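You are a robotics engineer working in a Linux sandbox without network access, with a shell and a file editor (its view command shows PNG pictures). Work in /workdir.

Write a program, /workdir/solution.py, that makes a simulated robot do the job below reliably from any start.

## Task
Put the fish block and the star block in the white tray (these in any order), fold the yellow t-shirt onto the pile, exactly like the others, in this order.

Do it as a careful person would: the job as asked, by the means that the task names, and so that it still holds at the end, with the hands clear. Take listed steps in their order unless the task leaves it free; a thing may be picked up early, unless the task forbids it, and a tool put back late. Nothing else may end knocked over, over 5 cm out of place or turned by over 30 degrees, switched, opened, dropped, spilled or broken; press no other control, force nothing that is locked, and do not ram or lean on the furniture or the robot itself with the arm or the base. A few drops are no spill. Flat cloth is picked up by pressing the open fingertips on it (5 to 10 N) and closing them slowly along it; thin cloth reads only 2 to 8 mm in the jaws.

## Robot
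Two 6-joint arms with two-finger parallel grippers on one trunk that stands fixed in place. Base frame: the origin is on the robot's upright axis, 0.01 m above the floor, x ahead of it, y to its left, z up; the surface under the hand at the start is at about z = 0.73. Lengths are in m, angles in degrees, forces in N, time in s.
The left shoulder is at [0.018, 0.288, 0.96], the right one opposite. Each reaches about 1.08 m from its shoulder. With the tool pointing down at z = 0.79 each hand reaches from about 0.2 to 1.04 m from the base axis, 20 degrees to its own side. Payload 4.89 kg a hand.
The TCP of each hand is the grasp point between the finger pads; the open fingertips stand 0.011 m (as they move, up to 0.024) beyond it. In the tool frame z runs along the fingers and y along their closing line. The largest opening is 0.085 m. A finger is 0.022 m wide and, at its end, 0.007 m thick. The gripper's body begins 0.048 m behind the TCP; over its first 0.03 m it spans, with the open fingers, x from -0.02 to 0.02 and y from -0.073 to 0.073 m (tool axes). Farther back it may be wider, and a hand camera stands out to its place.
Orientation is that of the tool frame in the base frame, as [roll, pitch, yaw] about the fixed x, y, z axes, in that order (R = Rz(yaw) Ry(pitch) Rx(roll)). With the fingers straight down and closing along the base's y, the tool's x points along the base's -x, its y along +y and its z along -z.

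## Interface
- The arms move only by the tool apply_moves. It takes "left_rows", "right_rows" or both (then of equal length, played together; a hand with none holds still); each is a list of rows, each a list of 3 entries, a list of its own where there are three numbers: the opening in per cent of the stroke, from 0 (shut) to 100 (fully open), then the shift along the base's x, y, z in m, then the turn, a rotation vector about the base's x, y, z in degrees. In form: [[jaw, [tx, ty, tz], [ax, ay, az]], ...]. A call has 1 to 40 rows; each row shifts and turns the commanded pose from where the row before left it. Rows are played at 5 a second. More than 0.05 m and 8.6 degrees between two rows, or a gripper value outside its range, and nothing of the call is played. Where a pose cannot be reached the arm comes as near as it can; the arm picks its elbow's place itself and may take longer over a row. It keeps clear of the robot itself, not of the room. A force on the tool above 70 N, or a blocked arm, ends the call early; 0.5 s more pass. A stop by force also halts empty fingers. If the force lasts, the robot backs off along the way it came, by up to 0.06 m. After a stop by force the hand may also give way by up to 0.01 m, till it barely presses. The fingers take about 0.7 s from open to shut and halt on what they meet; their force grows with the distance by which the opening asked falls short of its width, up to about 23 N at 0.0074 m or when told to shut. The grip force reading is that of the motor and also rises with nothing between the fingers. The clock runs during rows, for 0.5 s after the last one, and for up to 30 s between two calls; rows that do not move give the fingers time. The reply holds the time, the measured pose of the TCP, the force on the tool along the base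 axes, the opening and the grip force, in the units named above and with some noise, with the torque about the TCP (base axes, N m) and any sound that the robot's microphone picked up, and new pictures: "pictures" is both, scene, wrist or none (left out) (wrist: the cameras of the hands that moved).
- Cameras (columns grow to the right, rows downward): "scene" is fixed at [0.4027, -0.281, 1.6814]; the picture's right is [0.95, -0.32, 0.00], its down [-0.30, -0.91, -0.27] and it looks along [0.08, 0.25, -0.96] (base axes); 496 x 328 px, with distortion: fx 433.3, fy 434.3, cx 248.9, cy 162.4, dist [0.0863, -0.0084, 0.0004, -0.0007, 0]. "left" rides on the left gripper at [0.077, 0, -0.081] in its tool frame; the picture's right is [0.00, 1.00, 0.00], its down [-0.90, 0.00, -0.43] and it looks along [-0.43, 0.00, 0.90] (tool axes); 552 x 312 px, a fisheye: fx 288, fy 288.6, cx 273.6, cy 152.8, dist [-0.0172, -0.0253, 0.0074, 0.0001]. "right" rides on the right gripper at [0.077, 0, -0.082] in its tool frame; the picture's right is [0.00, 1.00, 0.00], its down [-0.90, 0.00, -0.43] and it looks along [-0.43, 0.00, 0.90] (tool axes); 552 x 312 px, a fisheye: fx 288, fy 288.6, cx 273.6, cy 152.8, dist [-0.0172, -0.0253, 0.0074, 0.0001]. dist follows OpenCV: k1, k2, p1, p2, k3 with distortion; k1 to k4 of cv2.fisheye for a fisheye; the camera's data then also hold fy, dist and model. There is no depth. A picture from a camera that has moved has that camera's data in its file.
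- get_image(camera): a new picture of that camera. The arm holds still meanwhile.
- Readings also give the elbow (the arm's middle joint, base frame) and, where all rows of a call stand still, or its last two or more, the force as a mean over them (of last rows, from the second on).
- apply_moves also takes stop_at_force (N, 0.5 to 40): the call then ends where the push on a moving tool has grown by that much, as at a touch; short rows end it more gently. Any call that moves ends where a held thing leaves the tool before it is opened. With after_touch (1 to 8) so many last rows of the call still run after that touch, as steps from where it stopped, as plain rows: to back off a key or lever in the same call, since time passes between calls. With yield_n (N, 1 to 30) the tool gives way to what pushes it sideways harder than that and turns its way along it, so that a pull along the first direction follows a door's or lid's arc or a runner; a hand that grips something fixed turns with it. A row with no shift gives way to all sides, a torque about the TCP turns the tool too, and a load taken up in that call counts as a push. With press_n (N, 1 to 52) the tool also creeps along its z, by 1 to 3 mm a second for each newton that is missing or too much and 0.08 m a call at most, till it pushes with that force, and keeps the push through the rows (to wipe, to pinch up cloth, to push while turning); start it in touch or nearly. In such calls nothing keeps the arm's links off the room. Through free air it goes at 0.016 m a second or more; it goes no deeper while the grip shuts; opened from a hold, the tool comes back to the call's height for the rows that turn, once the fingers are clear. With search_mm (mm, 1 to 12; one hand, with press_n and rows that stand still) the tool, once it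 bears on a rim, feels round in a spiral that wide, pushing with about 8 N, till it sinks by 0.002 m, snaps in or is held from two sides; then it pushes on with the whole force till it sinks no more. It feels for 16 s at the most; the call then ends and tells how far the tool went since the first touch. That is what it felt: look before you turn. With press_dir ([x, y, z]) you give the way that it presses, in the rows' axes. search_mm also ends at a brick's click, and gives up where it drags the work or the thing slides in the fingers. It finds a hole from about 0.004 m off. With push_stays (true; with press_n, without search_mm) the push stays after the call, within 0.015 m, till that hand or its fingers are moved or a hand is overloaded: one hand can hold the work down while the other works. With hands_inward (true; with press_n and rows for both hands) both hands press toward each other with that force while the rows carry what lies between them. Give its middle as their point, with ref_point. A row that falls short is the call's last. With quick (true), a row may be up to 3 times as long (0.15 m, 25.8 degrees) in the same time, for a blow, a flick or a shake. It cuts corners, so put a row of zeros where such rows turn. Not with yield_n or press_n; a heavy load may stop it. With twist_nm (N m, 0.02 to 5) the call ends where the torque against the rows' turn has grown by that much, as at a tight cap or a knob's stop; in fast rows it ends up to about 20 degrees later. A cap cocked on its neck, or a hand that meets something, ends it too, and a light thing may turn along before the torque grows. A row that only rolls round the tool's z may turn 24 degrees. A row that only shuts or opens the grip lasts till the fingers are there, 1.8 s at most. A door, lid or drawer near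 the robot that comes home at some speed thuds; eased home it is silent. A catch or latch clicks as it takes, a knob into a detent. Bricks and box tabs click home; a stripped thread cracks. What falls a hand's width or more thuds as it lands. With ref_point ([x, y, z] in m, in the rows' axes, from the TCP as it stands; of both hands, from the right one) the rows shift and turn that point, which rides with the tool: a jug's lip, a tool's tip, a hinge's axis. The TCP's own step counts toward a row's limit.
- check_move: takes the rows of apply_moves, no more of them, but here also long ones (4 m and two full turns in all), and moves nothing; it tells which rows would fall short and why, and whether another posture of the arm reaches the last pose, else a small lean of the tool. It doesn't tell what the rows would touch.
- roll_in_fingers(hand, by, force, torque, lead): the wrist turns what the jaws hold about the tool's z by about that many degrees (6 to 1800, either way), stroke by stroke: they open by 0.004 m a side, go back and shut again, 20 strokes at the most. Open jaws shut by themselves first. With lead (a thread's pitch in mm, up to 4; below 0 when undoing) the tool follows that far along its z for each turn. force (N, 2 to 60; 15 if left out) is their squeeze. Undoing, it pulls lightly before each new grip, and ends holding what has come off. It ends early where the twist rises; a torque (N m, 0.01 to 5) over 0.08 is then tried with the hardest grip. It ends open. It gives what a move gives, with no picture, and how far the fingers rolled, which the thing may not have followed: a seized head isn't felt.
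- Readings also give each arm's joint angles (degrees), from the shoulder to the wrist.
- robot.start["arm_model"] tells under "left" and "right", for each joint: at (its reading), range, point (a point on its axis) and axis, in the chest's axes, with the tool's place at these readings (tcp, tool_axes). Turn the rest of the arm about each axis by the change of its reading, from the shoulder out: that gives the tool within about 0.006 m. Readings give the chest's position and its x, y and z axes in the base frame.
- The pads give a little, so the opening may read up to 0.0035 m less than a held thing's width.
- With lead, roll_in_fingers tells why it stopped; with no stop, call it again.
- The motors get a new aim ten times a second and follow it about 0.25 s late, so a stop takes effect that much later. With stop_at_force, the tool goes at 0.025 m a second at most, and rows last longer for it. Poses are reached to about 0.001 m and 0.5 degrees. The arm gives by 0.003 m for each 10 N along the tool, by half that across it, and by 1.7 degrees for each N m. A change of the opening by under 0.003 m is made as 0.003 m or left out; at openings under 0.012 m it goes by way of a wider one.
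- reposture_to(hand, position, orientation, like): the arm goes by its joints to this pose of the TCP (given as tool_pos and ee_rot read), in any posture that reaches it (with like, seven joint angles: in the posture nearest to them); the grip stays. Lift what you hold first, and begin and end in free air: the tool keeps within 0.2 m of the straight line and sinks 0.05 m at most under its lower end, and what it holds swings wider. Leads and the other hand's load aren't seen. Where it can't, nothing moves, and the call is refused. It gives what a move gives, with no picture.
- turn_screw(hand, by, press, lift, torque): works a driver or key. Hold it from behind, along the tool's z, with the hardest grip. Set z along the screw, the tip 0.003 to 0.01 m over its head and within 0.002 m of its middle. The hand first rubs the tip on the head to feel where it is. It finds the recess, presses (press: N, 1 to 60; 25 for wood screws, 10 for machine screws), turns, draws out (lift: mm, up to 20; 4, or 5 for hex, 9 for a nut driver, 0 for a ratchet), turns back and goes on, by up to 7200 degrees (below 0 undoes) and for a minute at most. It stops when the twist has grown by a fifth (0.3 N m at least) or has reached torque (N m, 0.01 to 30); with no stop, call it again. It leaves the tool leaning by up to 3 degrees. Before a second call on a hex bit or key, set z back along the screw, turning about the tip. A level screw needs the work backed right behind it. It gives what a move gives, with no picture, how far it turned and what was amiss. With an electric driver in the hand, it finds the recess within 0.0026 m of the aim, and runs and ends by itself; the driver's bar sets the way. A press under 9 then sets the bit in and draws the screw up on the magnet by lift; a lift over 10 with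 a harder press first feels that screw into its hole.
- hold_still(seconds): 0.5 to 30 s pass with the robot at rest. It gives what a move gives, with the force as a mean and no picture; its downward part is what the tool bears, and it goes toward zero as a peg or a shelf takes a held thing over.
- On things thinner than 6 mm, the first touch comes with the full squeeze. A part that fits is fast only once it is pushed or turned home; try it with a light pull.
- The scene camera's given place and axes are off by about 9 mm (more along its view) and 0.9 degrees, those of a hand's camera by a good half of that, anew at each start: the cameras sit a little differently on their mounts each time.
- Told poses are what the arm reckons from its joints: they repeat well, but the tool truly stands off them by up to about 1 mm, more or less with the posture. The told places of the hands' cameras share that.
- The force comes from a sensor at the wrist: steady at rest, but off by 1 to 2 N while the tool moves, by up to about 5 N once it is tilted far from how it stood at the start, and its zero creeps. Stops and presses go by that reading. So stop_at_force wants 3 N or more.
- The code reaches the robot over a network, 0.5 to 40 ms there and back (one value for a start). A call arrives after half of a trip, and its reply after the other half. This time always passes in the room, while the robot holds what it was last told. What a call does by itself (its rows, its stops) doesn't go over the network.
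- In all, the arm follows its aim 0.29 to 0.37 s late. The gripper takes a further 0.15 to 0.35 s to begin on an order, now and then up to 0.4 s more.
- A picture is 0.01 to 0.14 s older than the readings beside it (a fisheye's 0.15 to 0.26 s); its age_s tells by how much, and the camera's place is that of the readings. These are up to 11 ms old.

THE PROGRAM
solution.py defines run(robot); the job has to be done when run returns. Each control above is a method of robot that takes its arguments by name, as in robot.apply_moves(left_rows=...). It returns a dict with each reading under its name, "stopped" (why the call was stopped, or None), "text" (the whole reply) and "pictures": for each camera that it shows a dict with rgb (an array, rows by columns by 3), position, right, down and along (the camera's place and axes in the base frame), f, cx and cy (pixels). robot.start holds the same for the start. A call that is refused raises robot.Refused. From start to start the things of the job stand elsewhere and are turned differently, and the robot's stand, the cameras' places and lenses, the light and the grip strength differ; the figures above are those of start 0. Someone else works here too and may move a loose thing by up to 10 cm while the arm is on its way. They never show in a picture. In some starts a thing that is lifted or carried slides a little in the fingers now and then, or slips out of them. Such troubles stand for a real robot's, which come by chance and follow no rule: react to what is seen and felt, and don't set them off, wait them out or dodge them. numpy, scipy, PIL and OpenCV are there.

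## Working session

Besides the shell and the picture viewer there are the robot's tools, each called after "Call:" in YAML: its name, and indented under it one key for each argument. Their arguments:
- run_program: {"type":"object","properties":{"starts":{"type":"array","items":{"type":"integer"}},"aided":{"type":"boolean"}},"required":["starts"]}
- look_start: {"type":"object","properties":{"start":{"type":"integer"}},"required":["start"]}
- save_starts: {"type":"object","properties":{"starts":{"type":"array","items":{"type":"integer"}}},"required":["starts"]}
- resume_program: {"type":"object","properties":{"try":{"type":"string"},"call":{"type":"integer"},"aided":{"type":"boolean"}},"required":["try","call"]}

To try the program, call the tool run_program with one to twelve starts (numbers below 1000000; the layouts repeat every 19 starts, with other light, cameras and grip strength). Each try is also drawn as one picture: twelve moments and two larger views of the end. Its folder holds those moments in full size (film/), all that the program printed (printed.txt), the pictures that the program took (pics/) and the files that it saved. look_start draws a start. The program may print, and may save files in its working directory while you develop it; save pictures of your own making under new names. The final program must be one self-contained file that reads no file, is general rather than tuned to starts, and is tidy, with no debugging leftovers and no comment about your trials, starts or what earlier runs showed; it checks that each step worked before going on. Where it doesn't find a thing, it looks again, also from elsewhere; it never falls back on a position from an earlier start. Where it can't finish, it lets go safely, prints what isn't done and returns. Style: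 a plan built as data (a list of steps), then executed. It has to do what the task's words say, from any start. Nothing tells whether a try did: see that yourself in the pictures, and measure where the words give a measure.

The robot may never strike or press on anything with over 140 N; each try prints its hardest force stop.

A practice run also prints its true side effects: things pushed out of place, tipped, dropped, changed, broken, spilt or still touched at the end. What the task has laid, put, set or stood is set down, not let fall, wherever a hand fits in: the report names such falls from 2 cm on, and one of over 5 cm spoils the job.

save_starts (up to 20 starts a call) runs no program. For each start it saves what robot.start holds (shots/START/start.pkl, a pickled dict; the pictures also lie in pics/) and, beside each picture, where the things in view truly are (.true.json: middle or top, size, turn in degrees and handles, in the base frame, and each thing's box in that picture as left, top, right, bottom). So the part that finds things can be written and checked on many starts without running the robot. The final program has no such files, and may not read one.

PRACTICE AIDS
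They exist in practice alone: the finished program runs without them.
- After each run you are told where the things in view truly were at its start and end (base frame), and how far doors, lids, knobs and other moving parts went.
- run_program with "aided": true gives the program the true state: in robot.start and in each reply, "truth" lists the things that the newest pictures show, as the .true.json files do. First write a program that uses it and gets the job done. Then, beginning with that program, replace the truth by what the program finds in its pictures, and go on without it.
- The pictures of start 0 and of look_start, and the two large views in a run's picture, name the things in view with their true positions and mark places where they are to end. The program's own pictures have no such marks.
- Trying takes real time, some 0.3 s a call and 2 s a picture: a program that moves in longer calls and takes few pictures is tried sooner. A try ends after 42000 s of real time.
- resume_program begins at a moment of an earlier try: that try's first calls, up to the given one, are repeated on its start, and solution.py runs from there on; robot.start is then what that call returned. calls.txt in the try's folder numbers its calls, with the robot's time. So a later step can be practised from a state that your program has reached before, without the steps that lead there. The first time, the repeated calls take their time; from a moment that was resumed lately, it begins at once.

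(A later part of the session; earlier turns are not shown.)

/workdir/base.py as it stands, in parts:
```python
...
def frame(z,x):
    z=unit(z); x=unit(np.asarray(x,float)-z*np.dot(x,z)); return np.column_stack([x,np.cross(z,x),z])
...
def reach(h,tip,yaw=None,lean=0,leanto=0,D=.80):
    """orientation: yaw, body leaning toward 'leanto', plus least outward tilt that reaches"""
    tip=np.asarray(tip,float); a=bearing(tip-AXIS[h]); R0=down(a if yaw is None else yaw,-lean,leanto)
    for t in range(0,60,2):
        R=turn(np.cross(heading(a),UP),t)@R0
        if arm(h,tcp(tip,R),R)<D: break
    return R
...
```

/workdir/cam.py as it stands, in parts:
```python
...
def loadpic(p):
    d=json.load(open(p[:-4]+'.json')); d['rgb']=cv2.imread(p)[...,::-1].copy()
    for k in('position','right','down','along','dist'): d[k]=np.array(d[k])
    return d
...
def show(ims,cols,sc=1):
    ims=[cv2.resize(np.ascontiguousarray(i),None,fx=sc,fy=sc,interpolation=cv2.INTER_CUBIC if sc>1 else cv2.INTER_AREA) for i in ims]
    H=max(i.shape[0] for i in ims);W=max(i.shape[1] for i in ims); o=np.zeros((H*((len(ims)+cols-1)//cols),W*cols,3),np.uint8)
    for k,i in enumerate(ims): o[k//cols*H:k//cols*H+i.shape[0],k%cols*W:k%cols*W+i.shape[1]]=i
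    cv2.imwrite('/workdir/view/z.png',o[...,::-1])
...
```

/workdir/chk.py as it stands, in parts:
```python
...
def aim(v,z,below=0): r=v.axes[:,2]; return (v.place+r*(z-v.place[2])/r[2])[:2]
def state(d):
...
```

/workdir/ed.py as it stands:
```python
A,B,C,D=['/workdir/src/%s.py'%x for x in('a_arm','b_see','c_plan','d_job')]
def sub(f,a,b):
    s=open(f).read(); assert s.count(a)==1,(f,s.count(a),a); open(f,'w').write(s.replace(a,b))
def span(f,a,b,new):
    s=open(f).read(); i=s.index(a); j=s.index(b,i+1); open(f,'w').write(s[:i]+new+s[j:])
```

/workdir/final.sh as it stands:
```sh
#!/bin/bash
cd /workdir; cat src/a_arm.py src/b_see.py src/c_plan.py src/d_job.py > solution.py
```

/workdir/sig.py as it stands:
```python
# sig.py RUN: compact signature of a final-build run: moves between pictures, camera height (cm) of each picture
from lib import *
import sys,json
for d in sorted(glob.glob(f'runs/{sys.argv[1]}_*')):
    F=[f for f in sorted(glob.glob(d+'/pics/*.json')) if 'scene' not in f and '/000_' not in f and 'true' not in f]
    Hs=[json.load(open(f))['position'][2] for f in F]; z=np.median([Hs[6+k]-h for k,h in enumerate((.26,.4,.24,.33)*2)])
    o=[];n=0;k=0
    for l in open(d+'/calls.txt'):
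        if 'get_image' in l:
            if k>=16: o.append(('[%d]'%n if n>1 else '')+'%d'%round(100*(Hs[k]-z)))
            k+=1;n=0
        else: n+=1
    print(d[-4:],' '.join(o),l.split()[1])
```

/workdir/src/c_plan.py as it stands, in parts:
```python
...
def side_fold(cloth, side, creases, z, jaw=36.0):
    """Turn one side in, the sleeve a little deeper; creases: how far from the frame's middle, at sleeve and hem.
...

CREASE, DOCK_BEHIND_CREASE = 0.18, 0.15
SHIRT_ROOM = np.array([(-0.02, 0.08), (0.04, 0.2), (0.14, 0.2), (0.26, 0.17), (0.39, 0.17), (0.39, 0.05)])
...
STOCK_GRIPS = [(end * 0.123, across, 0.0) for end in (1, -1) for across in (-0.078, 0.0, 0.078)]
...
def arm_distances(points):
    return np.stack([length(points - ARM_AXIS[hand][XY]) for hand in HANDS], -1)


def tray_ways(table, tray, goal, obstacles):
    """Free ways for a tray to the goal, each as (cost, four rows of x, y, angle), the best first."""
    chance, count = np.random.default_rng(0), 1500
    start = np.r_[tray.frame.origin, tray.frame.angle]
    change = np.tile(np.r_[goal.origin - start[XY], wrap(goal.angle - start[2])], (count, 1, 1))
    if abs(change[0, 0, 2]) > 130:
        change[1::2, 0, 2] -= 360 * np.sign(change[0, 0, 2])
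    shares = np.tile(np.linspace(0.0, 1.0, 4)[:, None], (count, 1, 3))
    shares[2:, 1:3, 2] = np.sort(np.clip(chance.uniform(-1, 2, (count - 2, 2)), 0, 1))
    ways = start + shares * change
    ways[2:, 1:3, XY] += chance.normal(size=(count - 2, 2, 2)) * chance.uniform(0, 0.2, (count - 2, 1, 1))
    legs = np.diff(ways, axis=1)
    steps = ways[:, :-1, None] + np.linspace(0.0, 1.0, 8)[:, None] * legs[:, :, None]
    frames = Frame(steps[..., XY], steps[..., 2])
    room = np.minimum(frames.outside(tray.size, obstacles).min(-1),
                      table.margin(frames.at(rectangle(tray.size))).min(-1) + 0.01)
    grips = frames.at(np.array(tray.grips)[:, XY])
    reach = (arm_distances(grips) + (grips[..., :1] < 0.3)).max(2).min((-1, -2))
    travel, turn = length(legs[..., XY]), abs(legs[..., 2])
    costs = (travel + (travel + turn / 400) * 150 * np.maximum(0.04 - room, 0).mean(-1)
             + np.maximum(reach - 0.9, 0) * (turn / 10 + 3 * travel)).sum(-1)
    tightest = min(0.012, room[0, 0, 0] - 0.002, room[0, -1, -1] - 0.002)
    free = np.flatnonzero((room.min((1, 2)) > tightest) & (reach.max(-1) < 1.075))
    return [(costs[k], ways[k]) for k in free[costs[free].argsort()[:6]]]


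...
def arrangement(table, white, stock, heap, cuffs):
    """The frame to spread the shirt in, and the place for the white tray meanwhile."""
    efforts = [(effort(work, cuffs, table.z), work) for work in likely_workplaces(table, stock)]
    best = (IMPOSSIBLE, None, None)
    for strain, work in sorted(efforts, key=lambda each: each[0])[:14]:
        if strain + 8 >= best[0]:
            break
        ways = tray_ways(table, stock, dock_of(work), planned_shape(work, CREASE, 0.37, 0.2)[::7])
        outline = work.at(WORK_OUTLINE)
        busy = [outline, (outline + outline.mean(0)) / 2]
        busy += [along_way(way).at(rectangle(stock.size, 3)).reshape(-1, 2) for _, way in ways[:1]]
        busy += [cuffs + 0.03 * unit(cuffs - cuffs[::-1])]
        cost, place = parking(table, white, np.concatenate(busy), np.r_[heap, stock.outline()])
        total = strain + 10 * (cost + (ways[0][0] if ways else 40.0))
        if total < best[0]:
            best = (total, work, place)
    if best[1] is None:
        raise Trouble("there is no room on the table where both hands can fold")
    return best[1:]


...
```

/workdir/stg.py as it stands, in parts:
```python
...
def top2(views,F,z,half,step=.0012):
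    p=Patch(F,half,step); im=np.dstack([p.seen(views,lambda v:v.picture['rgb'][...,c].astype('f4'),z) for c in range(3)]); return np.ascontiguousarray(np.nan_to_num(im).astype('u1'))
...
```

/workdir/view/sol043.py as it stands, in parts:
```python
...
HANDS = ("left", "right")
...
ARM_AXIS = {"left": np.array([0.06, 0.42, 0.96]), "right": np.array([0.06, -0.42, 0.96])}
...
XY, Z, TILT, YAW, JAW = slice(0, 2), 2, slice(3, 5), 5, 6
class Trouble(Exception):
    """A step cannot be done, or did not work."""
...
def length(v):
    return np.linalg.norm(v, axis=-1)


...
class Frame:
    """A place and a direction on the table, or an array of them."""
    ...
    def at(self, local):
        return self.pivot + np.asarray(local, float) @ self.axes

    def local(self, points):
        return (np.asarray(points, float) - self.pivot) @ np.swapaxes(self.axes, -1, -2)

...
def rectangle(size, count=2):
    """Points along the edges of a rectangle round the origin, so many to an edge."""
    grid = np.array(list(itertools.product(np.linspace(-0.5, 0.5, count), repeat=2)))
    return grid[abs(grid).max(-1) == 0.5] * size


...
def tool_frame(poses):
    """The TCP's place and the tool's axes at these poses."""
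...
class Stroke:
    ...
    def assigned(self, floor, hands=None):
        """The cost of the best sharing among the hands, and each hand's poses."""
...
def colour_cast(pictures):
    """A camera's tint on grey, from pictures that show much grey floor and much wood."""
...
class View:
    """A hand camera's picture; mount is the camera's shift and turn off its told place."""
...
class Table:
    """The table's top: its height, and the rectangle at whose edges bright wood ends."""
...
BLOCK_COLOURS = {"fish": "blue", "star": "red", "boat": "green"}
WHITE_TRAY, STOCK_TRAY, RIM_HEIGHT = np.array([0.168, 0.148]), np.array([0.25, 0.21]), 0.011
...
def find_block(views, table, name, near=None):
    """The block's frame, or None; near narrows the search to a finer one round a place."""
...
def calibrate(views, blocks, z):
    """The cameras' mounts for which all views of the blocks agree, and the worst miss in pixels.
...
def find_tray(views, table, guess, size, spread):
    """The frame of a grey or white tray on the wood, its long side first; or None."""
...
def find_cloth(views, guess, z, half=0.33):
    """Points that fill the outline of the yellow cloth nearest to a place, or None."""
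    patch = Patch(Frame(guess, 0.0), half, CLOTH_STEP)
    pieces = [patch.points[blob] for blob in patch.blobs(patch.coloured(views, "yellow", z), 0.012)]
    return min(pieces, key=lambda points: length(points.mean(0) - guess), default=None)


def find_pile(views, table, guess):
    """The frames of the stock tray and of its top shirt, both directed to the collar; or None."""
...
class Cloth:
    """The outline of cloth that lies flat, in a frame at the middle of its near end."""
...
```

Call:
run_program:
  starts: [1048,1049,1050,1051,1052,1053,1054,1055,1056,1057,1058,1059]

```text
start 1048: the program ran to its end; ended at 98 s after 71 calls; force stops 0; side effects: none; picture: runs/043_start1048/film.png
truly, at the start (base frame, m): fish block middle [0.746, -0.515, 0.756], turned 159.0 degrees; white tray top [0.672, -0.647, 0.747], turned 173.0 degrees; star block middle [0.658, -0.512, 0.756], turned 173.0 degrees; yellow t-shirt middle [0.601, -0.832, 0.776], its own corners (two of the hem, then the upper outer ends) [[0.59, -0.731, 0.746], [0.567, -0.82, 0.744], [0.516, -0.885, 0.746], [0.701, -0.819, 0.743]], the middle of its top edge [0.621, -0.933, 0.753], 23% lying open; boat block middle [0.623, -0.676, 0.76], turned 173.0 degrees; print block tray middle [0.672, -0.647, 0.748], turned 173.0 degrees
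truly, at the end (base frame, m): fish block middle [0.719, -0.62, 0.76], turned 173.0 degrees; white tray top [0.672, -0.647, 0.747], turned 173.0 degrees; star block middle [0.633, -0.609, 0.76], turned 173.0 degrees; yellow t-shirt middle [0.601, -0.832, 0.776], its own corners (two of the hem, then the upper outer ends) [[0.59, -0.731, 0.746], [0.567, -0.82, 0.744], [0.516, -0.885, 0.746], [0.701, -0.819, 0.743]], the middle of its top edge [0.621, -0.933, 0.753], 23% lying open; boat block middle [0.623, -0.676, 0.76], turned 173.0 degrees; print block tray middle [0.672, -0.647, 0.748], turned 173.0 degrees
Not done: make room for folding: there is no room on the table where both hands can fold.
Not done: spread the shirt.
Not done: lay the shirt flat.
Not done: fold the first side in.
Not done: fold the second side in.
Not done: fold the shirt across.
Not done: slide the pile near.
Not done: lay the shirt on the pile.
Not done: check that the shirt lies like the others.
Not done: check that the blocks are still in the tray.

start 1049: the program ran to its end; ended at 313 s after 159 calls; force stops 0; side effects: none; picture: runs/043_start1049/film.png
truly, at the start (base frame, m): fish block middle [0.638, 0.094, 0.749], turned -116.0 degrees; white tray top [0.757, 0.036, 0.739], turned -120.0 degrees; star block middle [0.586, 0.017, 0.749], turned -107.0 degrees; yellow t-shirt middle [0.875, -0.159, 0.769], its own corners (two of the hem, then the upper outer ends) [[0.779, -0.125, 0.738], [0.85, -0.184, 0.737], [0.886, -0.258, 0.739], [0.907, -0.062, 0.736]], the middle of its top edge [0.975, -0.184, 0.746], 23% lying open; boat block middle [0.764, -0.02, 0.753], turned -120.0 degrees; print block tray middle [0.757, 0.036, 0.741], turned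 -120.0 degrees
truly, at the end (base frame, m): fish block middle [0.707, 0.012, 0.753], turned -119.0 degrees; white tray top [0.757, 0.033, 0.739], turned -120.0 degrees; star block middle [0.749, 0.085, 0.753], turned -120.0 degrees; yellow t-shirt middle [1.038, 0.522, 0.793], its own corners (two of the hem, then the upper outer ends) [[1.128, 0.55, 0.796], [1.101, 0.454, 0.799], [1.04, 0.507, 0.791], [1.044, 0.57, 0.789]], the middle of its top edge [1.134, 0.516, 0.784], 29% lying open

start 1050: the program ran to its end; ended at 298 s after 159 calls; force stops 0; side effects: none; picture: runs/043_start1050/film.png
truly, at the start (base frame, m): fish block middle [0.512, 0.181, 0.748], turned 179.0 degrees; white tray top [0.47, 0.035, 0.739], turned -179.0 degrees; star block middle [0.383, 0.163, 0.748], turned 156.0 degrees; yellow t-shirt middle [0.469, -0.171, 0.768], its own corners (two of the hem, then the upper outer ends) [[0.438, -0.074, 0.738], [0.434, -0.166, 0.736], [0.397, -0.24, 0.739], [0.565, -0.137, 0.736]], the middle of its top edge [0.51, -0.266, 0.745], 23% lying open; boat block middle [0.426, -0.001, 0.752], turned -179.0 degrees; print block tray middle [0.47, 0.035, 0.74], turned -179.0 degrees
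truly, at the end (base frame, m): fish block middle [0.512, 0.07, 0.752], turned -179.0 degrees; white tray top [0.47, 0.037, 0.739], turned -179.0 degrees; star block middle [0.426, 0.068, 0.752], turned -179.0 degrees; yellow t-shirt middle [1.012, 0.097, 0.792], its own corners (two of the hem, then the upper outer ends) [[1.059, 0.035, 0.795], [1.016, 0.014, 0.789], [0.988, 0.081, 0.788], [1.017, 0.055, 0.785]], the middle of its top edge [1.039, 0.01, 0.786], 28% lying open

start 1051: the program ran to its end; ended at 303 s after 167 calls; force stops 0; side effects: none; picture: runs/043_start1051/film.png
truly, at the start (base frame, m): fish block middle [0.58, -0.216, 0.756], turned 171.0 degrees; white tray top [0.569, -0.343, 0.747], turned -174.0 degrees; star block middle [0.495, -0.207, 0.756], turned -165.0 degrees; yellow t-shirt middle [0.528, -0.561, 0.776], its own corners (two of the hem, then the upper outer ends) [[0.494, -0.465, 0.746], [0.493, -0.557, 0.744], [0.457, -0.632, 0.746], [0.623, -0.526, 0.743]], the middle of its top edge [0.57, -0.655, 0.753], 23% lying open; boat block middle [0.527, -0.383, 0.76], turned -174.0 degrees; print block tray middle [0.569, -0.343, 0.748], turned -174.0 degrees
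truly, at the end (base frame, m): fish block middle [0.609, -0.307, 0.76], turned -174.0 degrees; white tray top [0.57, -0.344, 0.747], turned -174.0 degrees; star block middle [0.523, -0.316, 0.76], turned -174.0 degrees; yellow t-shirt middle [1.085, -0.224, 0.8], its own corners (two of the hem, then the upper outer ends) [[1.171, -0.251, 0.802], [1.115, -0.295, 0.798], [1.056, -0.293, 0.8], [1.101, -0.187, 0.798]], the middle of its top edge [1.134, -0.306, 0.794], 29% lying open; boat block middle [0.528, -0.384, 0.76], turned -174.0 degrees; print block tray middle [0.57, -0.344, 0.748], turned -174.0 degrees

start 1052: the program ran to its end; ended at 312 s after 167 calls; force stops 0; side effects: none; picture: runs/043_start1052/film.png
truly, at the start (base frame, m): fish block middle [0.732, -0.076, 0.75], turned 124.0 degrees; white tray top [0.617, -0.139, 0.74], turned 133.0 degrees; star block middle [0.688, 0.019, 0.75], turned 106.0 degrees; yellow t-shirt middle [0.474, -0.278, 0.769], its own corners (two of the hem, then the upper outer ends) [[0.523, -0.189, 0.739], [0.453, -0.249, 0.737], [0.374, -0.271, 0.74], [0.563, -0.326, 0.737]], the middle of its top edge [0.431, -0.372, 0.746], 23% lying open; boat block middle [0.561, -0.129, 0.754], turned 133.0 degrees; print block tray middle [0.617, -0.139, 0.741], turned 133.0 degrees
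truly, at the end (base frame, m): fish block middle [0.671, -0.147, 0.754], turned 132.0 degrees; white tray top [0.618, -0.136, 0.74], turned 132.0 degrees; star block middle [0.614, -0.083, 0.754], turned 132.0 degrees; yellow t-shirt middle [1.035, -0.624, 0.793], its own corners (two of the hem, then the upper outer ends) [[1.009, -0.694, 0.8], [0.97, -0.664, 0.792], [0.988, -0.588, 0.789], [1.05, -0.654, 0.799]], the middle of its top edge [0.969, -0.698, 0.782], 28% lying open; boat block middle [0.562, -0.127, 0.754], turned 132.0 degrees

start 1053: the program ran to its end; ended at 288 s after 159 calls; force stops 0; side effects: none; picture: runs/043_start1053/film.png
truly, at the start (base frame, m): fish block middle [0.613, 0.036, 0.749], turned -143.0 degrees; white tray top [0.646, -0.094, 0.739], turned -142.0 degrees; star block middle [0.548, -0.012, 0.749], turned -134.0 degrees; yellow t-shirt middle [0.74, -0.287, 0.769], its own corners (two of the hem, then the upper outer ends) [[0.651, -0.236, 0.738], [0.71, -0.307, 0.736], [0.732, -0.386, 0.739], [0.788, -0.198, 0.736]], the middle of its top edge [0.833, -0.33, 0.746], 23% lying open; print block tray middle [0.646, -0.094, 0.741], turned -142.0 degrees; boat block middle [0.632, -0.149, 0.753], turned -142.0 degrees
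truly, at the end (base frame, m): fish block middle [0.659, -0.039, 0.753], turned -143.0 degrees; white tray top [0.645, -0.093, 0.739], turned -142.0 degrees; star block middle [0.591, -0.093, 0.753], turned -142.0 degrees; yellow t-shirt middle [0.998, 0.351, 0.794], its own corners (two of the hem, then the upper outer ends) [[1.05, 0.363, 0.797], [1.012, 0.298, 0.79], [0.98, 0.304, 0.79], [1.031, 0.344, 0.797]], the middle of its top edge [1.067, 0.263, 0.781], 29% lying open; boat block middle [0.631, -0.149, 0.753], turned -142.0 degrees

start 1054: the program ran to its end; ended at 296 s after 159 calls; force stops 0; side effects: none; picture: runs/043_start1054/film.png
truly, at the start (base frame, m): fish block middle [0.667, 0.152, 0.762], turned -147.0 degrees; white tray top [0.775, 0.058, 0.752], turned -142.0 degrees; star block middle [0.601, 0.109, 0.762], turned -144.0 degrees; yellow t-shirt middle [0.863, -0.157, 0.782], its own corners (two of the hem, then the upper outer ends) [[0.773, -0.109, 0.751], [0.834, -0.178, 0.749], [0.858, -0.257, 0.752], [0.909, -0.067, 0.749]], the middle of its top edge [0.958, -0.198, 0.759], 23% lying open; print block tray middle [0.775, 0.058, 0.753], turned -142.0 degrees; boat block middle [0.761, 0.003, 0.766], turned -142.0 degrees
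truly, at the end (base frame, m): fish block middle [0.789, 0.109, 0.766], turned -140.0 degrees; white tray top [0.777, 0.057, 0.752], turned -141.0 degrees; star block middle [0.722, 0.054, 0.766], turned -140.0 degrees; yellow t-shirt middle [1.109, 0.466, 0.805], its own corners (two of the hem, then the upper outer ends) [[1.188, 0.458, 0.8], [1.166, 0.417, 0.801], [1.093, 0.423, 0.807], [1.149, 0.462, 0.801]], the middle of its top edge [1.199, 0.426, 0.794], 28% lying open

start 1055: the program ran to its end; ended at 236 s after 133 calls; force stops 0; side effects: none; picture: runs/043_start1055/film.png
truly, at the start (base frame, m): fish block middle [0.774, 0.356, 0.762], turned -150.0 degrees; white tray top [0.779, 0.219, 0.752], turned -175.0 degrees; star block middle [0.679, 0.333, 0.762], turned -179.0 degrees; yellow t-shirt middle [0.689, 0.004, 0.781], its own corners (two of the hem, then the upper outer ends) [[0.661, 0.102, 0.751], [0.654, 0.01, 0.749], [0.614, -0.062, 0.752], [0.786, 0.034, 0.749]], the middle of its top edge [0.725, -0.092, 0.758], 23% lying open; boat block middle [0.736, 0.18, 0.766], turned -175.0 degrees; print block tray middle [0.779, 0.219, 0.753], turned -175.0 degrees
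truly, at the end (base frame, m): fish block middle [0.818, 0.251, 0.766], turned -175.0 degrees; white tray top [0.778, 0.217, 0.752], turned -176.0 degrees; star block middle [0.731, 0.246, 0.766], turned -175.0 degrees; yellow t-shirt middle [0.893, 0.105, 0.758], its own corners (two of the hem, then the upper outer ends) [[1.094, 0.044, 0.749], [0.949, -0.081, 0.76], [0.817, 0.111, 0.766], [0.961, 0.288, 0.749]], the middle of its top edge [0.798, 0.158, 0.76], 63% lying open
Not done: fold the second side in: a side of the shirt does not fold in.
Not done: fold the shirt across.
Not done: slide the pile near.
Not done: lay the shirt on the pile.
Not done: check that the shirt lies like the others.
Not done: check that the blocks are still in the tray.

start 1056: the program ran to its end; ended at 291 s after 159 calls; force stops 0; side effects: none; picture: runs/043_start1056/film.png
truly, at the start (base frame, m): fish block middle [0.788, -0.106, 0.746], turned 131.0 degrees; white tray top [0.652, -0.163, 0.736], turned 126.0 degrees; star block middle [0.737, -0.024, 0.746], turned 113.0 degrees; yellow t-shirt middle [0.513, -0.298, 0.766], its own corners (two of the hem, then the upper outer ends) [[0.579, -0.22, 0.735], [0.498, -0.265, 0.733], [0.416, -0.272, 0.736], [0.591, -0.362, 0.733]], the middle of its top edge [0.453, -0.382, 0.743], 23% lying open; print block tray middle [0.652, -0.163, 0.737], turned 126.0 degrees; boat block middle [0.597, -0.147, 0.75], turned 126.0 degrees
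truly, at the end (base frame, m): fish block middle [0.7, -0.176, 0.75], turned 126.0 degrees; white tray top [0.65, -0.161, 0.736], turned 126.0 degrees; star block middle [0.651, -0.106, 0.75], turned 126.0 degrees; yellow t-shirt middle [0.979, -0.694, 0.79], its own corners (two of the hem, then the upper outer ends) [[0.896, -0.746, 0.787], [0.902, -0.671, 0.786], [0.964, -0.664, 0.786], [0.988, -0.734, 0.786]], the middle of its top edge [0.886, -0.712, 0.778], 28% lying open; boat block middle [0.595, -0.146, 0.75], turned 127.0 degrees; print block tray middle [0.65, -0.161, 0.737], turned 126.0 degrees

start 1057: the program ran to its end; ended at 298 s after 159 calls; force stops 0; side effects: none; picture: runs/043_start1057/film.png
truly, at the start (base frame, m): fish block middle [0.6, 0.067, 0.749], turned -141.0 degrees; white tray top [0.649, -0.052, 0.739], turned -138.0 degrees; star block middle [0.514, 0.017, 0.749], turned -158.0 degrees; yellow t-shirt middle [0.711, -0.271, 0.769], its own corners (two of the hem, then the upper outer ends) [[0.62, -0.225, 0.738], [0.683, -0.293, 0.736], [0.709, -0.37, 0.739], [0.754, -0.179, 0.736]], the middle of its top edge [0.807, -0.308, 0.746], 23% lying open; print block tray middle [0.649, -0.052, 0.74], turned -138.0 degrees; boat block middle [0.638, -0.108, 0.753], turned -138.0 degrees
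truly, at the end (base frame, m): fish block middle [0.659, 0.0, 0.753], turned -138.0 degrees; white tray top [0.65, -0.054, 0.739], turned -138.0 degrees; star block middle [0.595, -0.059, 0.753], turned -138.0 degrees; yellow t-shirt middle [1.057, 0.332, 0.793], its own corners (two of the hem, then the upper outer ends) [[1.139, 0.304, 0.791], [1.086, 0.247, 0.792], [1.021, 0.321, 0.792], [1.079, 0.325, 0.786]], the middle of its top edge [1.112, 0.249, 0.785], 29% lying open

start 1058: the program ran to its end; ended at 302 s after 159 calls; force stops 0; side effects: none; picture: runs/043_start1058/film.png
truly, at the start (base frame, m): fish block middle [0.683, 0.067, 0.744], turned 159.0 degrees; white tray top [0.563, -0.002, 0.735], turned 134.0 degrees; star block middle [0.607, 0.141, 0.744], turned 145.0 degrees; yellow t-shirt middle [0.42, -0.143, 0.764], its own corners (two of the hem, then the upper outer ends) [[0.462, -0.05, 0.734], [0.397, -0.116, 0.732], [0.32, -0.145, 0.734], [0.513, -0.183, 0.731]], the middle of its top edge [0.386, -0.241, 0.741], 23% lying open; boat block middle [0.506, 0.006, 0.748], turned 134.0 degrees; print block tray middle [0.563, -0.002, 0.736], turned 134.0 degrees
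truly, at the end (base frame, m): fish block middle [0.616, -0.007, 0.748], turned 134.0 degrees; white tray top [0.563, -0.001, 0.735], turned 134.0 degrees; star block middle [0.555, 0.053, 0.748], turned 135.0 degrees; yellow t-shirt middle [0.994, -0.423, 0.789], its own corners (two of the hem, then the upper outer ends) [[0.958, -0.506, 0.788], [0.919, -0.432, 0.788], [0.963, -0.402, 0.784], [0.993, -0.47, 0.784]], the middle of its top edge [0.911, -0.468, 0.777], 29% lying open

start 1059: the program ran to its end; ended at 313 s after 166 calls; force stops 0; side effects: none; picture: runs/043_start1059/film.png
truly, at the start (base frame, m): fish block middle [0.768, -0.018, 0.757], turned 139.0 degrees; white tray top [0.653, -0.089, 0.747], turned 130.0 degrees; star block middle [0.729, 0.045, 0.757], turned 136.0 degrees; yellow t-shirt middle [0.492, -0.224, 0.777], its own corners (two of the hem, then the upper outer ends) [[0.546, -0.138, 0.747], [0.473, -0.194, 0.745], [0.393, -0.213, 0.747], [0.579, -0.276, 0.744]], the middle of its top edge [0.445, -0.316, 0.754], 23% lying open; boat block middle [0.597, -0.077, 0.761], turned 130.0 degrees; print block tray middle [0.653, -0.089, 0.749], turned 130.0 degrees
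truly, at the end (base frame, m): fish block middle [0.705, -0.101, 0.761], turned 129.0 degrees; white tray top [0.653, -0.088, 0.747], turned 129.0 degrees; star block middle [0.652, -0.032, 0.761], turned 129.0 degrees; yellow t-shirt middle [1.019, -0.516, 0.801], its own corners (two of the hem, then the upper outer ends) [[0.975, -0.567, 0.804], [0.938, -0.517, 0.8], [0.977, -0.494, 0.801], [1.011, -0.557, 0.798]], the middle of its top edge [0.934, -0.562, 0.79], 29% lying open
```

```bash
cd /workdir && cmp solution.py view/sol043.py && echo same; OMP_NUM_THREADS=1 python sig.py 043 | grep -E '^(1048|1051|1052|1055|1059)' | cut -c1-260; OMP_NUM_THREADS=1 python t25.py 043 2>/dev/null; OMP_NUM_THREADS=1 python chk.py 043
```

```text
same
1048 36 30 24 [5]30 24 [7]30 30 24 [7]30 42 30 98.3
1051 36 30 24 [7]30 30 24 [7]30 42 30 [6]30 42 [5]42 42 [5]46 46 [5]46 46 [5]46 46 [5]46 46 [5]38 36 36 [6]36 36 36 36 [5]40 40 36 36 [6]36 36 30 [6]30 30 303.1
1052 36 30 24 [7]30 30 24 [5]30 24 [7]30 42 30 [6]30 42 [5]46 46 [5]46 46 [5]46 46 [5]46 46 [5]38 36 36 [6]36 36 36 36 [5]40 40 36 36 [6]36 36 30 [6]30 30 312.3
1055 36 30 24 [7]30 30 24 [7]30 42 30 [6]30 42 [5]46 46 [5]46 46 [5]46 46 [4]46 46 [4]46 46 [4]46 46 [4]46 46 30 [6]30 236.2
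1059 36 30 24 [7]30 30 24 [7]30 42 30 [6]30 42 [5]46 46 [5]46 46 [4]46 46 [5]46 46 [5]46 46 [5]38 36 36 [6]36 36 36 36 [5]40 40 36 36 [6]36 36 30 [6]30 30 312.7
first flat strip gap1 gap2 pkstar star slope collar | boxangle out(front rear l r)
043_1049    -1    4  -10   89   72  -10   -7    3   -3    1   11    1    4    6
043_1050    -1    6   -2   82   79    0   -1    4    6    1    9    1    5   10
043_1051    -1   -5    1   80   82    5    9    4   15   -3    8    2    6    5
043_1052    -1    3   -1   79   78   -2   -3    5    4   -1   10    1    6    4
043_1053    -1    6    4   75   84  nan    3    4   10   -1    8    1    4    3
043_1054    -1   12   11   67   91    0    2    4    9    1   10    1    3    2
043_1056    -1    0   -5   85   73   -3   -4    0   -4    0    8    1    7    2
043_1057    -1   14    9   70   88    3    1    8   14    0   10    1    3    6
043_1058    -1    2    3   78   86    0    2    5   11   -1    8    1    9    6
043_1059    -1    5    1   80   82   -5   -4    4    3    2    9    1    6    5
mean      -1.0  4.8  1.1 78.7 81.5 -1.3 -0.4  4.3  6.4 -0.1  9.1  1.1  5.3  4.9
sd         0.0  5.3  5.9  6.2  5.8  4.4  4.4  1.9  6.2  1.4  1.0  0.3  1.6  2.3
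1048 no stack
1049 rear,side,front,side [-2.  7.  1.  8.] size [198. 195.] | at home [-4. 21.  3. -6.]
1050 rear,side,front,side [-5.  9. -3.  1.] size [191. 189.] | at home [-4.  5. -5.  6.]
1051 rear,side,front,side [-5. 12.  3.  2.] size [197. 194.] | at home [-4.  9.  4.  8.]
1052 rear,side,front,side [-7.  5.  8.  2.] size [200. 187.] | at home [-4.  3.  9.  5.]
1053 rear,side,front,side [ 1. -4.  8. -1.] size [208. 176.] | at home [ 3. -5. 10. -1.]
1054 rear,side,front,side [-5. -3.  6. -2.] size [200. 175.] | at home [-4. -2.  5.  0.]
1055 no stack
1056 rear,side,front,side [-5. -1. -0.  3.] size [194. 182.] | at home [-3. -2.  1.  5.]
1057 rear,side,front,side [-6. 10.  5. -0.] size [197. 189.] | at home [-4.  8.  2.  5.]
1058 rear,side,front,side [-5.  6.  3.  8.] size [196. 194.] | at home [-6.  7.  4.  9.]
1059 rear,side,front,side [-5.  3.  4.  5.] size [198. 188.] | at home [-3.  1.  5.  7.]
```

View /workdir/view/z.png

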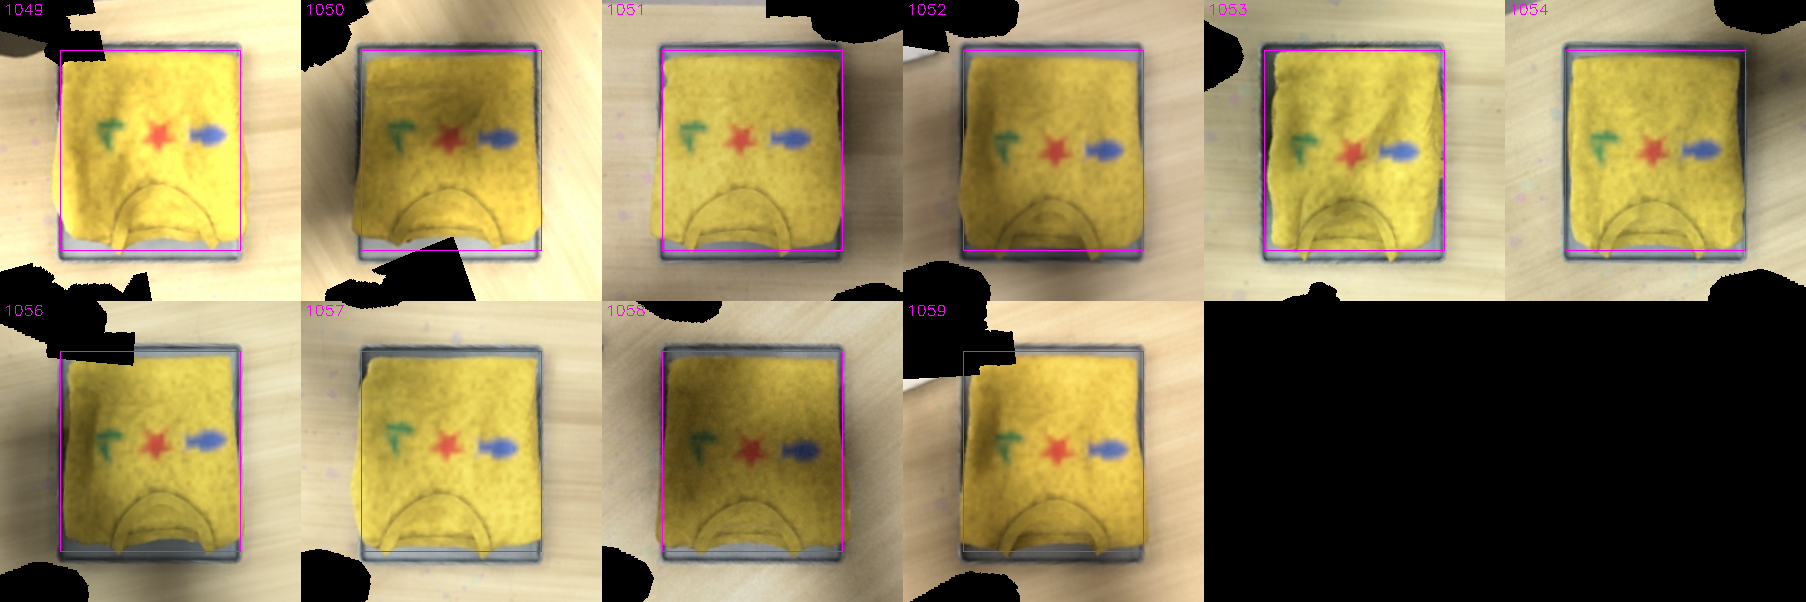

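View /workdir/runs/043_start1055/film.png

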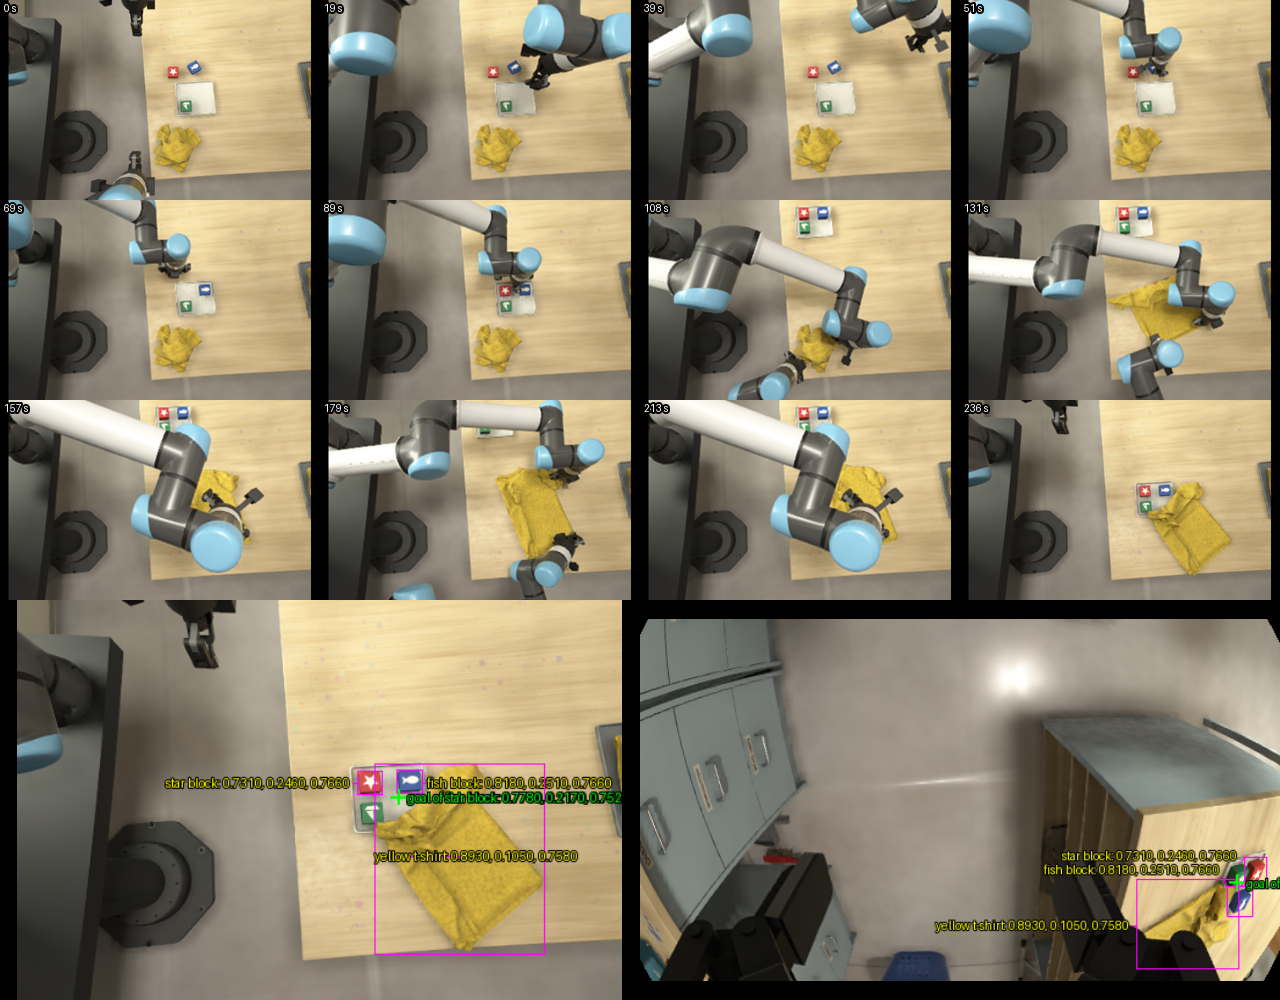

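```bash
cd /workdir && cat > t31.py <<'E'
from stg import *
d='runs/043_start1055'
P=[(f[:-4].split('_')[-1],loadpic(f)) for f in sorted(glob.glob(d+'/pics/*.png')) if 'scene' not in f and '/000_' not in f]
z=np.median([P[6+k][1]['position'][2]-h for k,h in enumerate((.26,.4,.24,.33)*2)])
casts={h:colour_cast([p for k,p in P[:6] if k==h]) for h in HANDS}; V=lambda k,m=None:View(P[k][1],m[P[k][0]] if m else np.zeros(6),casts[P[k][0]])
tb=Table([V(k) for k in range(6)],z); vs={h:[V(k) for k in range(6,14) if P[k][0]==h] for h in HANDS}; mid=aim(vs['left'][1],z)
B={n:find_block(vs['right'],tb,n,mid) for n in BLOCK_COLOURS}; m,w=calibrate(vs,{n:b.origin for n,b in B.items() if b},z)
b=[V(14,m),V(15,m)]; tray,pile=find_pile(b,tb,aim(b[0],z)); print('pile',1000*tray.origin,'nearest grip',1000*arm_distances(tray.at(np.array(STOCK_GRIPS)[:,:2])).min())
H=np.array([p['position'][2]-z for _,p in P]); ks=[k for k in range(20,len(P)) if abs(H[k]-.46)<.006]; flat=[[V(a,m),V(b,m)] for a,b in zip(ks[::2],ks[1::2])]
g=aim(flat[0][0],z); ims=[]
for i,v in enumerate(flat[1:]):
    c=Cloth(find_cloth(v,g,z+.005),-52,(.5,.5) if i==0 else (0.,1.)); F=Frame(g,-52); im=top2(v,F,z+.005,.28,.0015)
    s=side_fold(c,1,np.array([.05,.05]),z,[36,36,44,52,60,60][i]); cost,t=s.assigned(z)
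    print(i,'cost %.0f'%cost,t and {h:('d %.0f'%(1000*length(q[0,XY]-ARM_AXIS[h][XY])),'tilt %.0f'%length(q[0,TILT]),'closing slope %.0f'%np.degrees(np.arcsin(tool_frame(q[0])[1][2,1]))) for h,q in t.items()})
    for q in s.tracks: u=(F.local(q[0][XY])+.28)/.0015; cv2.circle(im,(int(u[1]),int(u[0])),3,(255,0,255),-1)
    ims.append(im)
s=state('runs/043_start1049'); t=find_tray(s['end'],s['table'],aim(s['end'][0],s['z']),STOCK_TRAY,.1)
for v in s['end']:
    im=top2([v],t,s['z']+.011,.2,.0011); cv2.rectangle(im,(182-95,182-114),(182+95,182+114),(255,0,255),1); ims.append(im)
print('1049 tray at end',1000*t.origin,t.angle)
show(ims,4)
E
OMP_NUM_THREADS=1 python t31.py
```

```text
pile [1352.7  272.6] nearest grip 1202.6924641300564
0 cost 163 {'left': ('d 900', 'tilt 0', 'closing slope 0'), 'right': ('d 1069', 'tilt 46', 'closing slope -46')}
1 cost 128 {'left': ('d 915', 'tilt 2', 'closing slope 2'), 'right': ('d 1055', 'tilt 40', 'closing slope -40')}
2 cost 173 {'left': ('d 912', 'tilt 2', 'closing slope 2'), 'right': ('d 1072', 'tilt 49', 'closing slope -47')}
3 cost 232 {'left': ('d 918', 'tilt 2', 'closing slope 2'), 'right': ('d 1080', 'tilt 60', 'closing slope 54')}
4 cost 231 {'left': ('d 923', 'tilt 4', 'closing slope 4'), 'right': ('d 1084', 'tilt 60', 'closing slope 53')}
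5 cost 233 {'left': ('d 935', 'tilt 6', 'closing slope 6'), 'right': ('d 1089', 'tilt 59', 'closing slope -55')}
1049 tray at end [1046.9  532. ] -11.0
```

View /workdir/view/z.png

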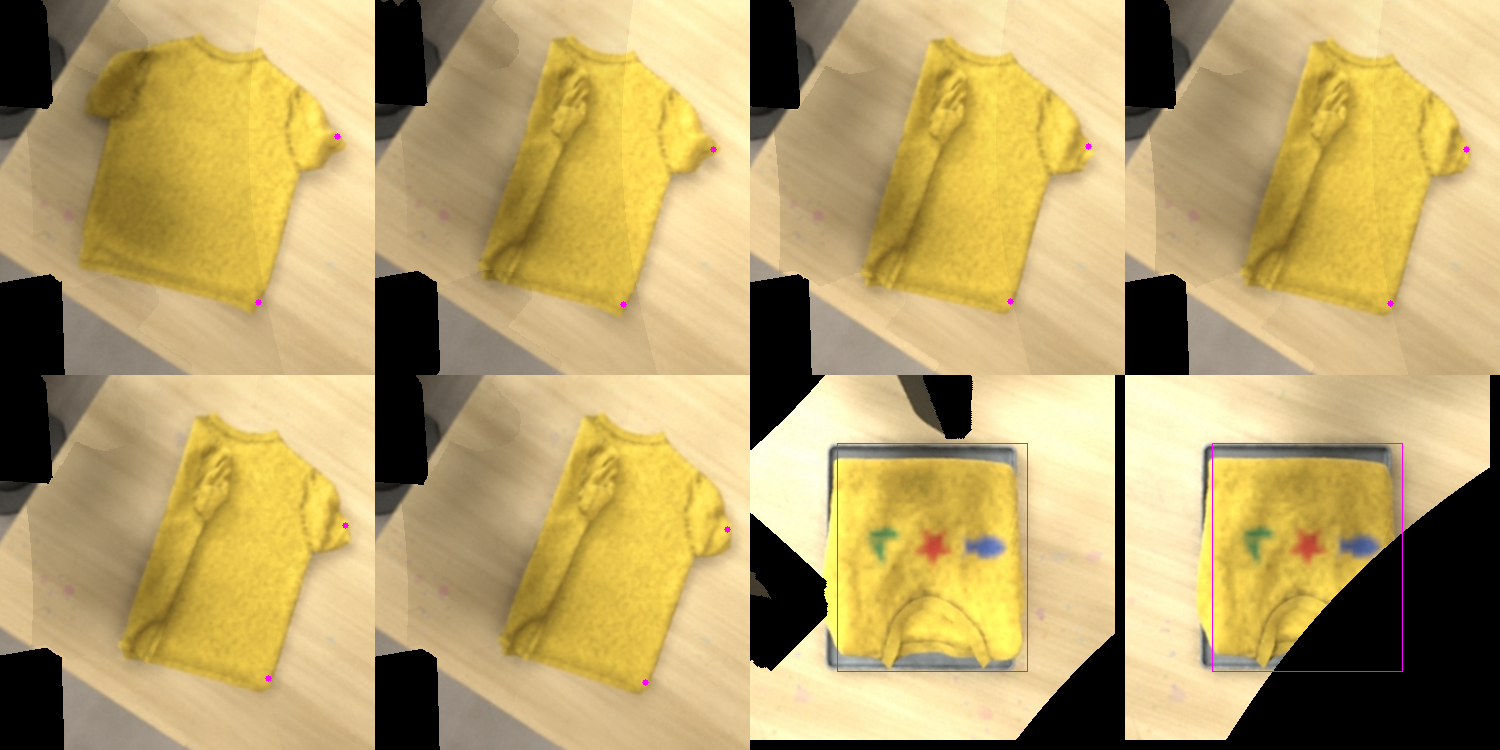

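```bash
cd /workdir && python - <<'E'
from ed import *
sub(C,"CREASE, DOCK_BEHIND_CREASE = 0.18, 0.15","CREASE, DOCK_BEHIND_CREASE, FARTHEST_GRIP = 0.18, 0.15, 1.075")
sub(C,"(reach.max(-1) < 1.075)","(reach.max(-1) < FARTHEST_GRIP)")
sub(C,'''    """The frame to spread the shirt in, and the place for the white tray meanwhile."""
''','''    """The frame to spread the shirt in, and the place for the white tray meanwhile."""
    if arm_distances(stock.frame.at(np.array(stock.grips)[:, XY])).min() > FARTHEST_GRIP:
        raise Trouble("the pile is beyond the reach of both hands")
''')
E
./final.sh; cat fake.py; nproc
```

```text
# dry run of solution.py against a kinematic stand-in with stubbed perception: fake.py [stands]
import sys,os,pickle,numpy as np,io,contextlib,traceback
from scipy.spatial.transform import Rotation as Rot
from multiprocessing import Pool
sys.path.insert(0,'/workdir'); import cam,cv2
W=pickle.load(open('/workdir/worlds.pkl','rb'))
def one(i):
    os.makedirs(f'/tmp/dry_start{i}',exist_ok=True); os.chdir(f'/tmp/dry_start{i}'); open('log.txt','w')
    import solution as S
    w={n:S.Frame(*v) for n,v in W[i].items()}; tb=S.Table.__new__(S.Table); tb.z=.74; T=w['table']; J=[]; worst=[1,0]
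    tb.patch=S.Patch(S.Frame(np.array([0.7, 0.0]), 0.0), 1.25, 0.005); tb.normals=S.heading(T.angle+np.arange(4)*90.); tb.offsets=tb.normals@T.origin-[0,0,1.2,.81]
    class Fake:
        class Refused(Exception): pass
        def __init__(s): s.start=cam.start(i if os.path.exists(f'/workdir/shots/{i}') else 5); s.s=dict(s.start); s.s['text']='t: 0'
        def apply_moves(s,**k):
            s.s['stopped']=None; Q={}
            for h in S.HANDS:
                p=np.array(s.s[h+'_tool_pos']); R=Rot.from_euler('xyz',s.s[h+'_ee_rot'],degrees=True); m=3 if k.get('quick') else 1; Q[h]=[]
                for j,d,r in k.get(h+'_rows',[]):
                    assert np.linalg.norm(d)<=.05*m and np.linalg.norm(r)<=8.6*m,(d,r)
                    p=p+d; R=Rot.from_rotvec(r,degrees=True)*R; n=len(k[h+'_rows']); s.s[h+'_width']={40:.046,0:.004}.get(j,j*.00085); Q[h].append(S.pose_of_tool(h,p,R.as_matrix(),j))
                    if 'stop_at_force' in k and Q[h][-1][2]<.7401: s.s['stopped']='force'; break
                Q[h]=np.array(Q[h] or [J[0].arms.now[h]])
                if not S.Posture(h,Q[h]).possible().all(): print('IMPOSSIBLE',S.STEP[0],h,S.Posture(h,Q[h]).stretch.max().round(3))
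                s.s[h+'_tool_pos']=p.tolist(); s.s[h+'_ee_rot']=R.as_euler('xyz',degrees=True).tolist()
            if S.arm_gap(Q).min()<.004: print('GAP %.3f'%S.arm_gap(Q).min(),S.STEP[0],S.arm_gap(Q).argmin(),n)
            worst[0]=min(worst[0],S.arm_gap(Q).min()); s.s['t']+=.5+n/5; worst[1]=s.s['t']; return dict(s.s)
    S._wrap(S.Job,'__init__',lambda s,r,*a:J.append(s))
    class V:
        picture=place=axes=None; brightness=0
        def __init__(s,*a): pass
    S.View=V; S.colour_cast=lambda p:0; S.print_direction=lambda *a:J[0].pile.angle
    S.Job.snap=lambda s,h:V(); S.Table=lambda *a:tb; S.find_block=lambda v,t,n,near=None:J[0].blocks.get(n) or w[n]
    S.find_yellow_things=lambda *a:[w['stock'].origin,w['heap'].origin]; S.calibrate=lambda *a:(J[0].mounts,0)
    cur=lambda n:(lambda F:S.Frame(F.origin,F.angle))(getattr(J[0],n).frame if getattr(J[0],n) else w[n])
    S.find_tray=lambda v,t,g,size,sp:cur('white' if size is S.WHITE_TRAY else 'stock'); S.find_pile=lambda *a:(cur('stock'),cur('stock'))
    G=S.Patch(S.Frame(np.zeros(2),0),.45,.0015).points.reshape(-1,2); a,l=G.T; done=[]
    S._wrap(S.Job,'handle_cloth',lambda s,r,k:len(k.tracks)>1 and done.append(S.STEP[0])); fc=S.find_cuffs; S.find_cuffs=lambda p,d=None:fc(p) if d is None else S.reachable_cuffs(fc(p))
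    def cloth(*x):
        if 'spread the shirt' not in done: return w['heap'].at(G[S.length(G)<np.interp(S.bearing(G),np.arange(0,360,10),S.HEAP_RADII,period=360)])
        k=J[0].work; s=S.near_side(k); m=(a>-.01+.4*np.maximum(abs(l)-.055,0))&(a<.365)&((abs(l)<.143)|(abs(l)<.183)&(a<.14)); d=0
        m,d={'spread the shirt':((a>.04)&(a<.3)&((abs(l)<.143)|(abs(l)<.22)&(a<.1)),0),'lay the shirt flat':(m,0),'slide the shirt within easy reach':(m,d),'fold the first side in':(m&(s*l<.088),d+.018*s),
             'fold the second side in':(m&(abs(l)<.088),d)}.get(done[-1],((abs(l)<.088)&(a>.18)&(a<.375),d))
        return k.at(G[m]+[0,d]) if 'pile' not in done[-1] else J[0].pile.at(G[m]-[.278,0])
    S.find_cloth=cloth; out=io.StringIO()
    with contextlib.redirect_stdout(out):
        try: S.run(Fake())
        except Exception: print(traceback.format_exc()[-700:])
    return '%d gap %.3f t %.0f '%(i,*worst)+' | '.join(x for x in out.getvalue().split('\n') if x and not(x.startswith('Not done') and x.count(':')==1))
if __name__=='__main__':
    with Pool(2,maxtasksperchild=1) as P:
        for o in P.imap(one,[int(a) for a in sys.argv[1:]] or list(W)): print(o)
2
```

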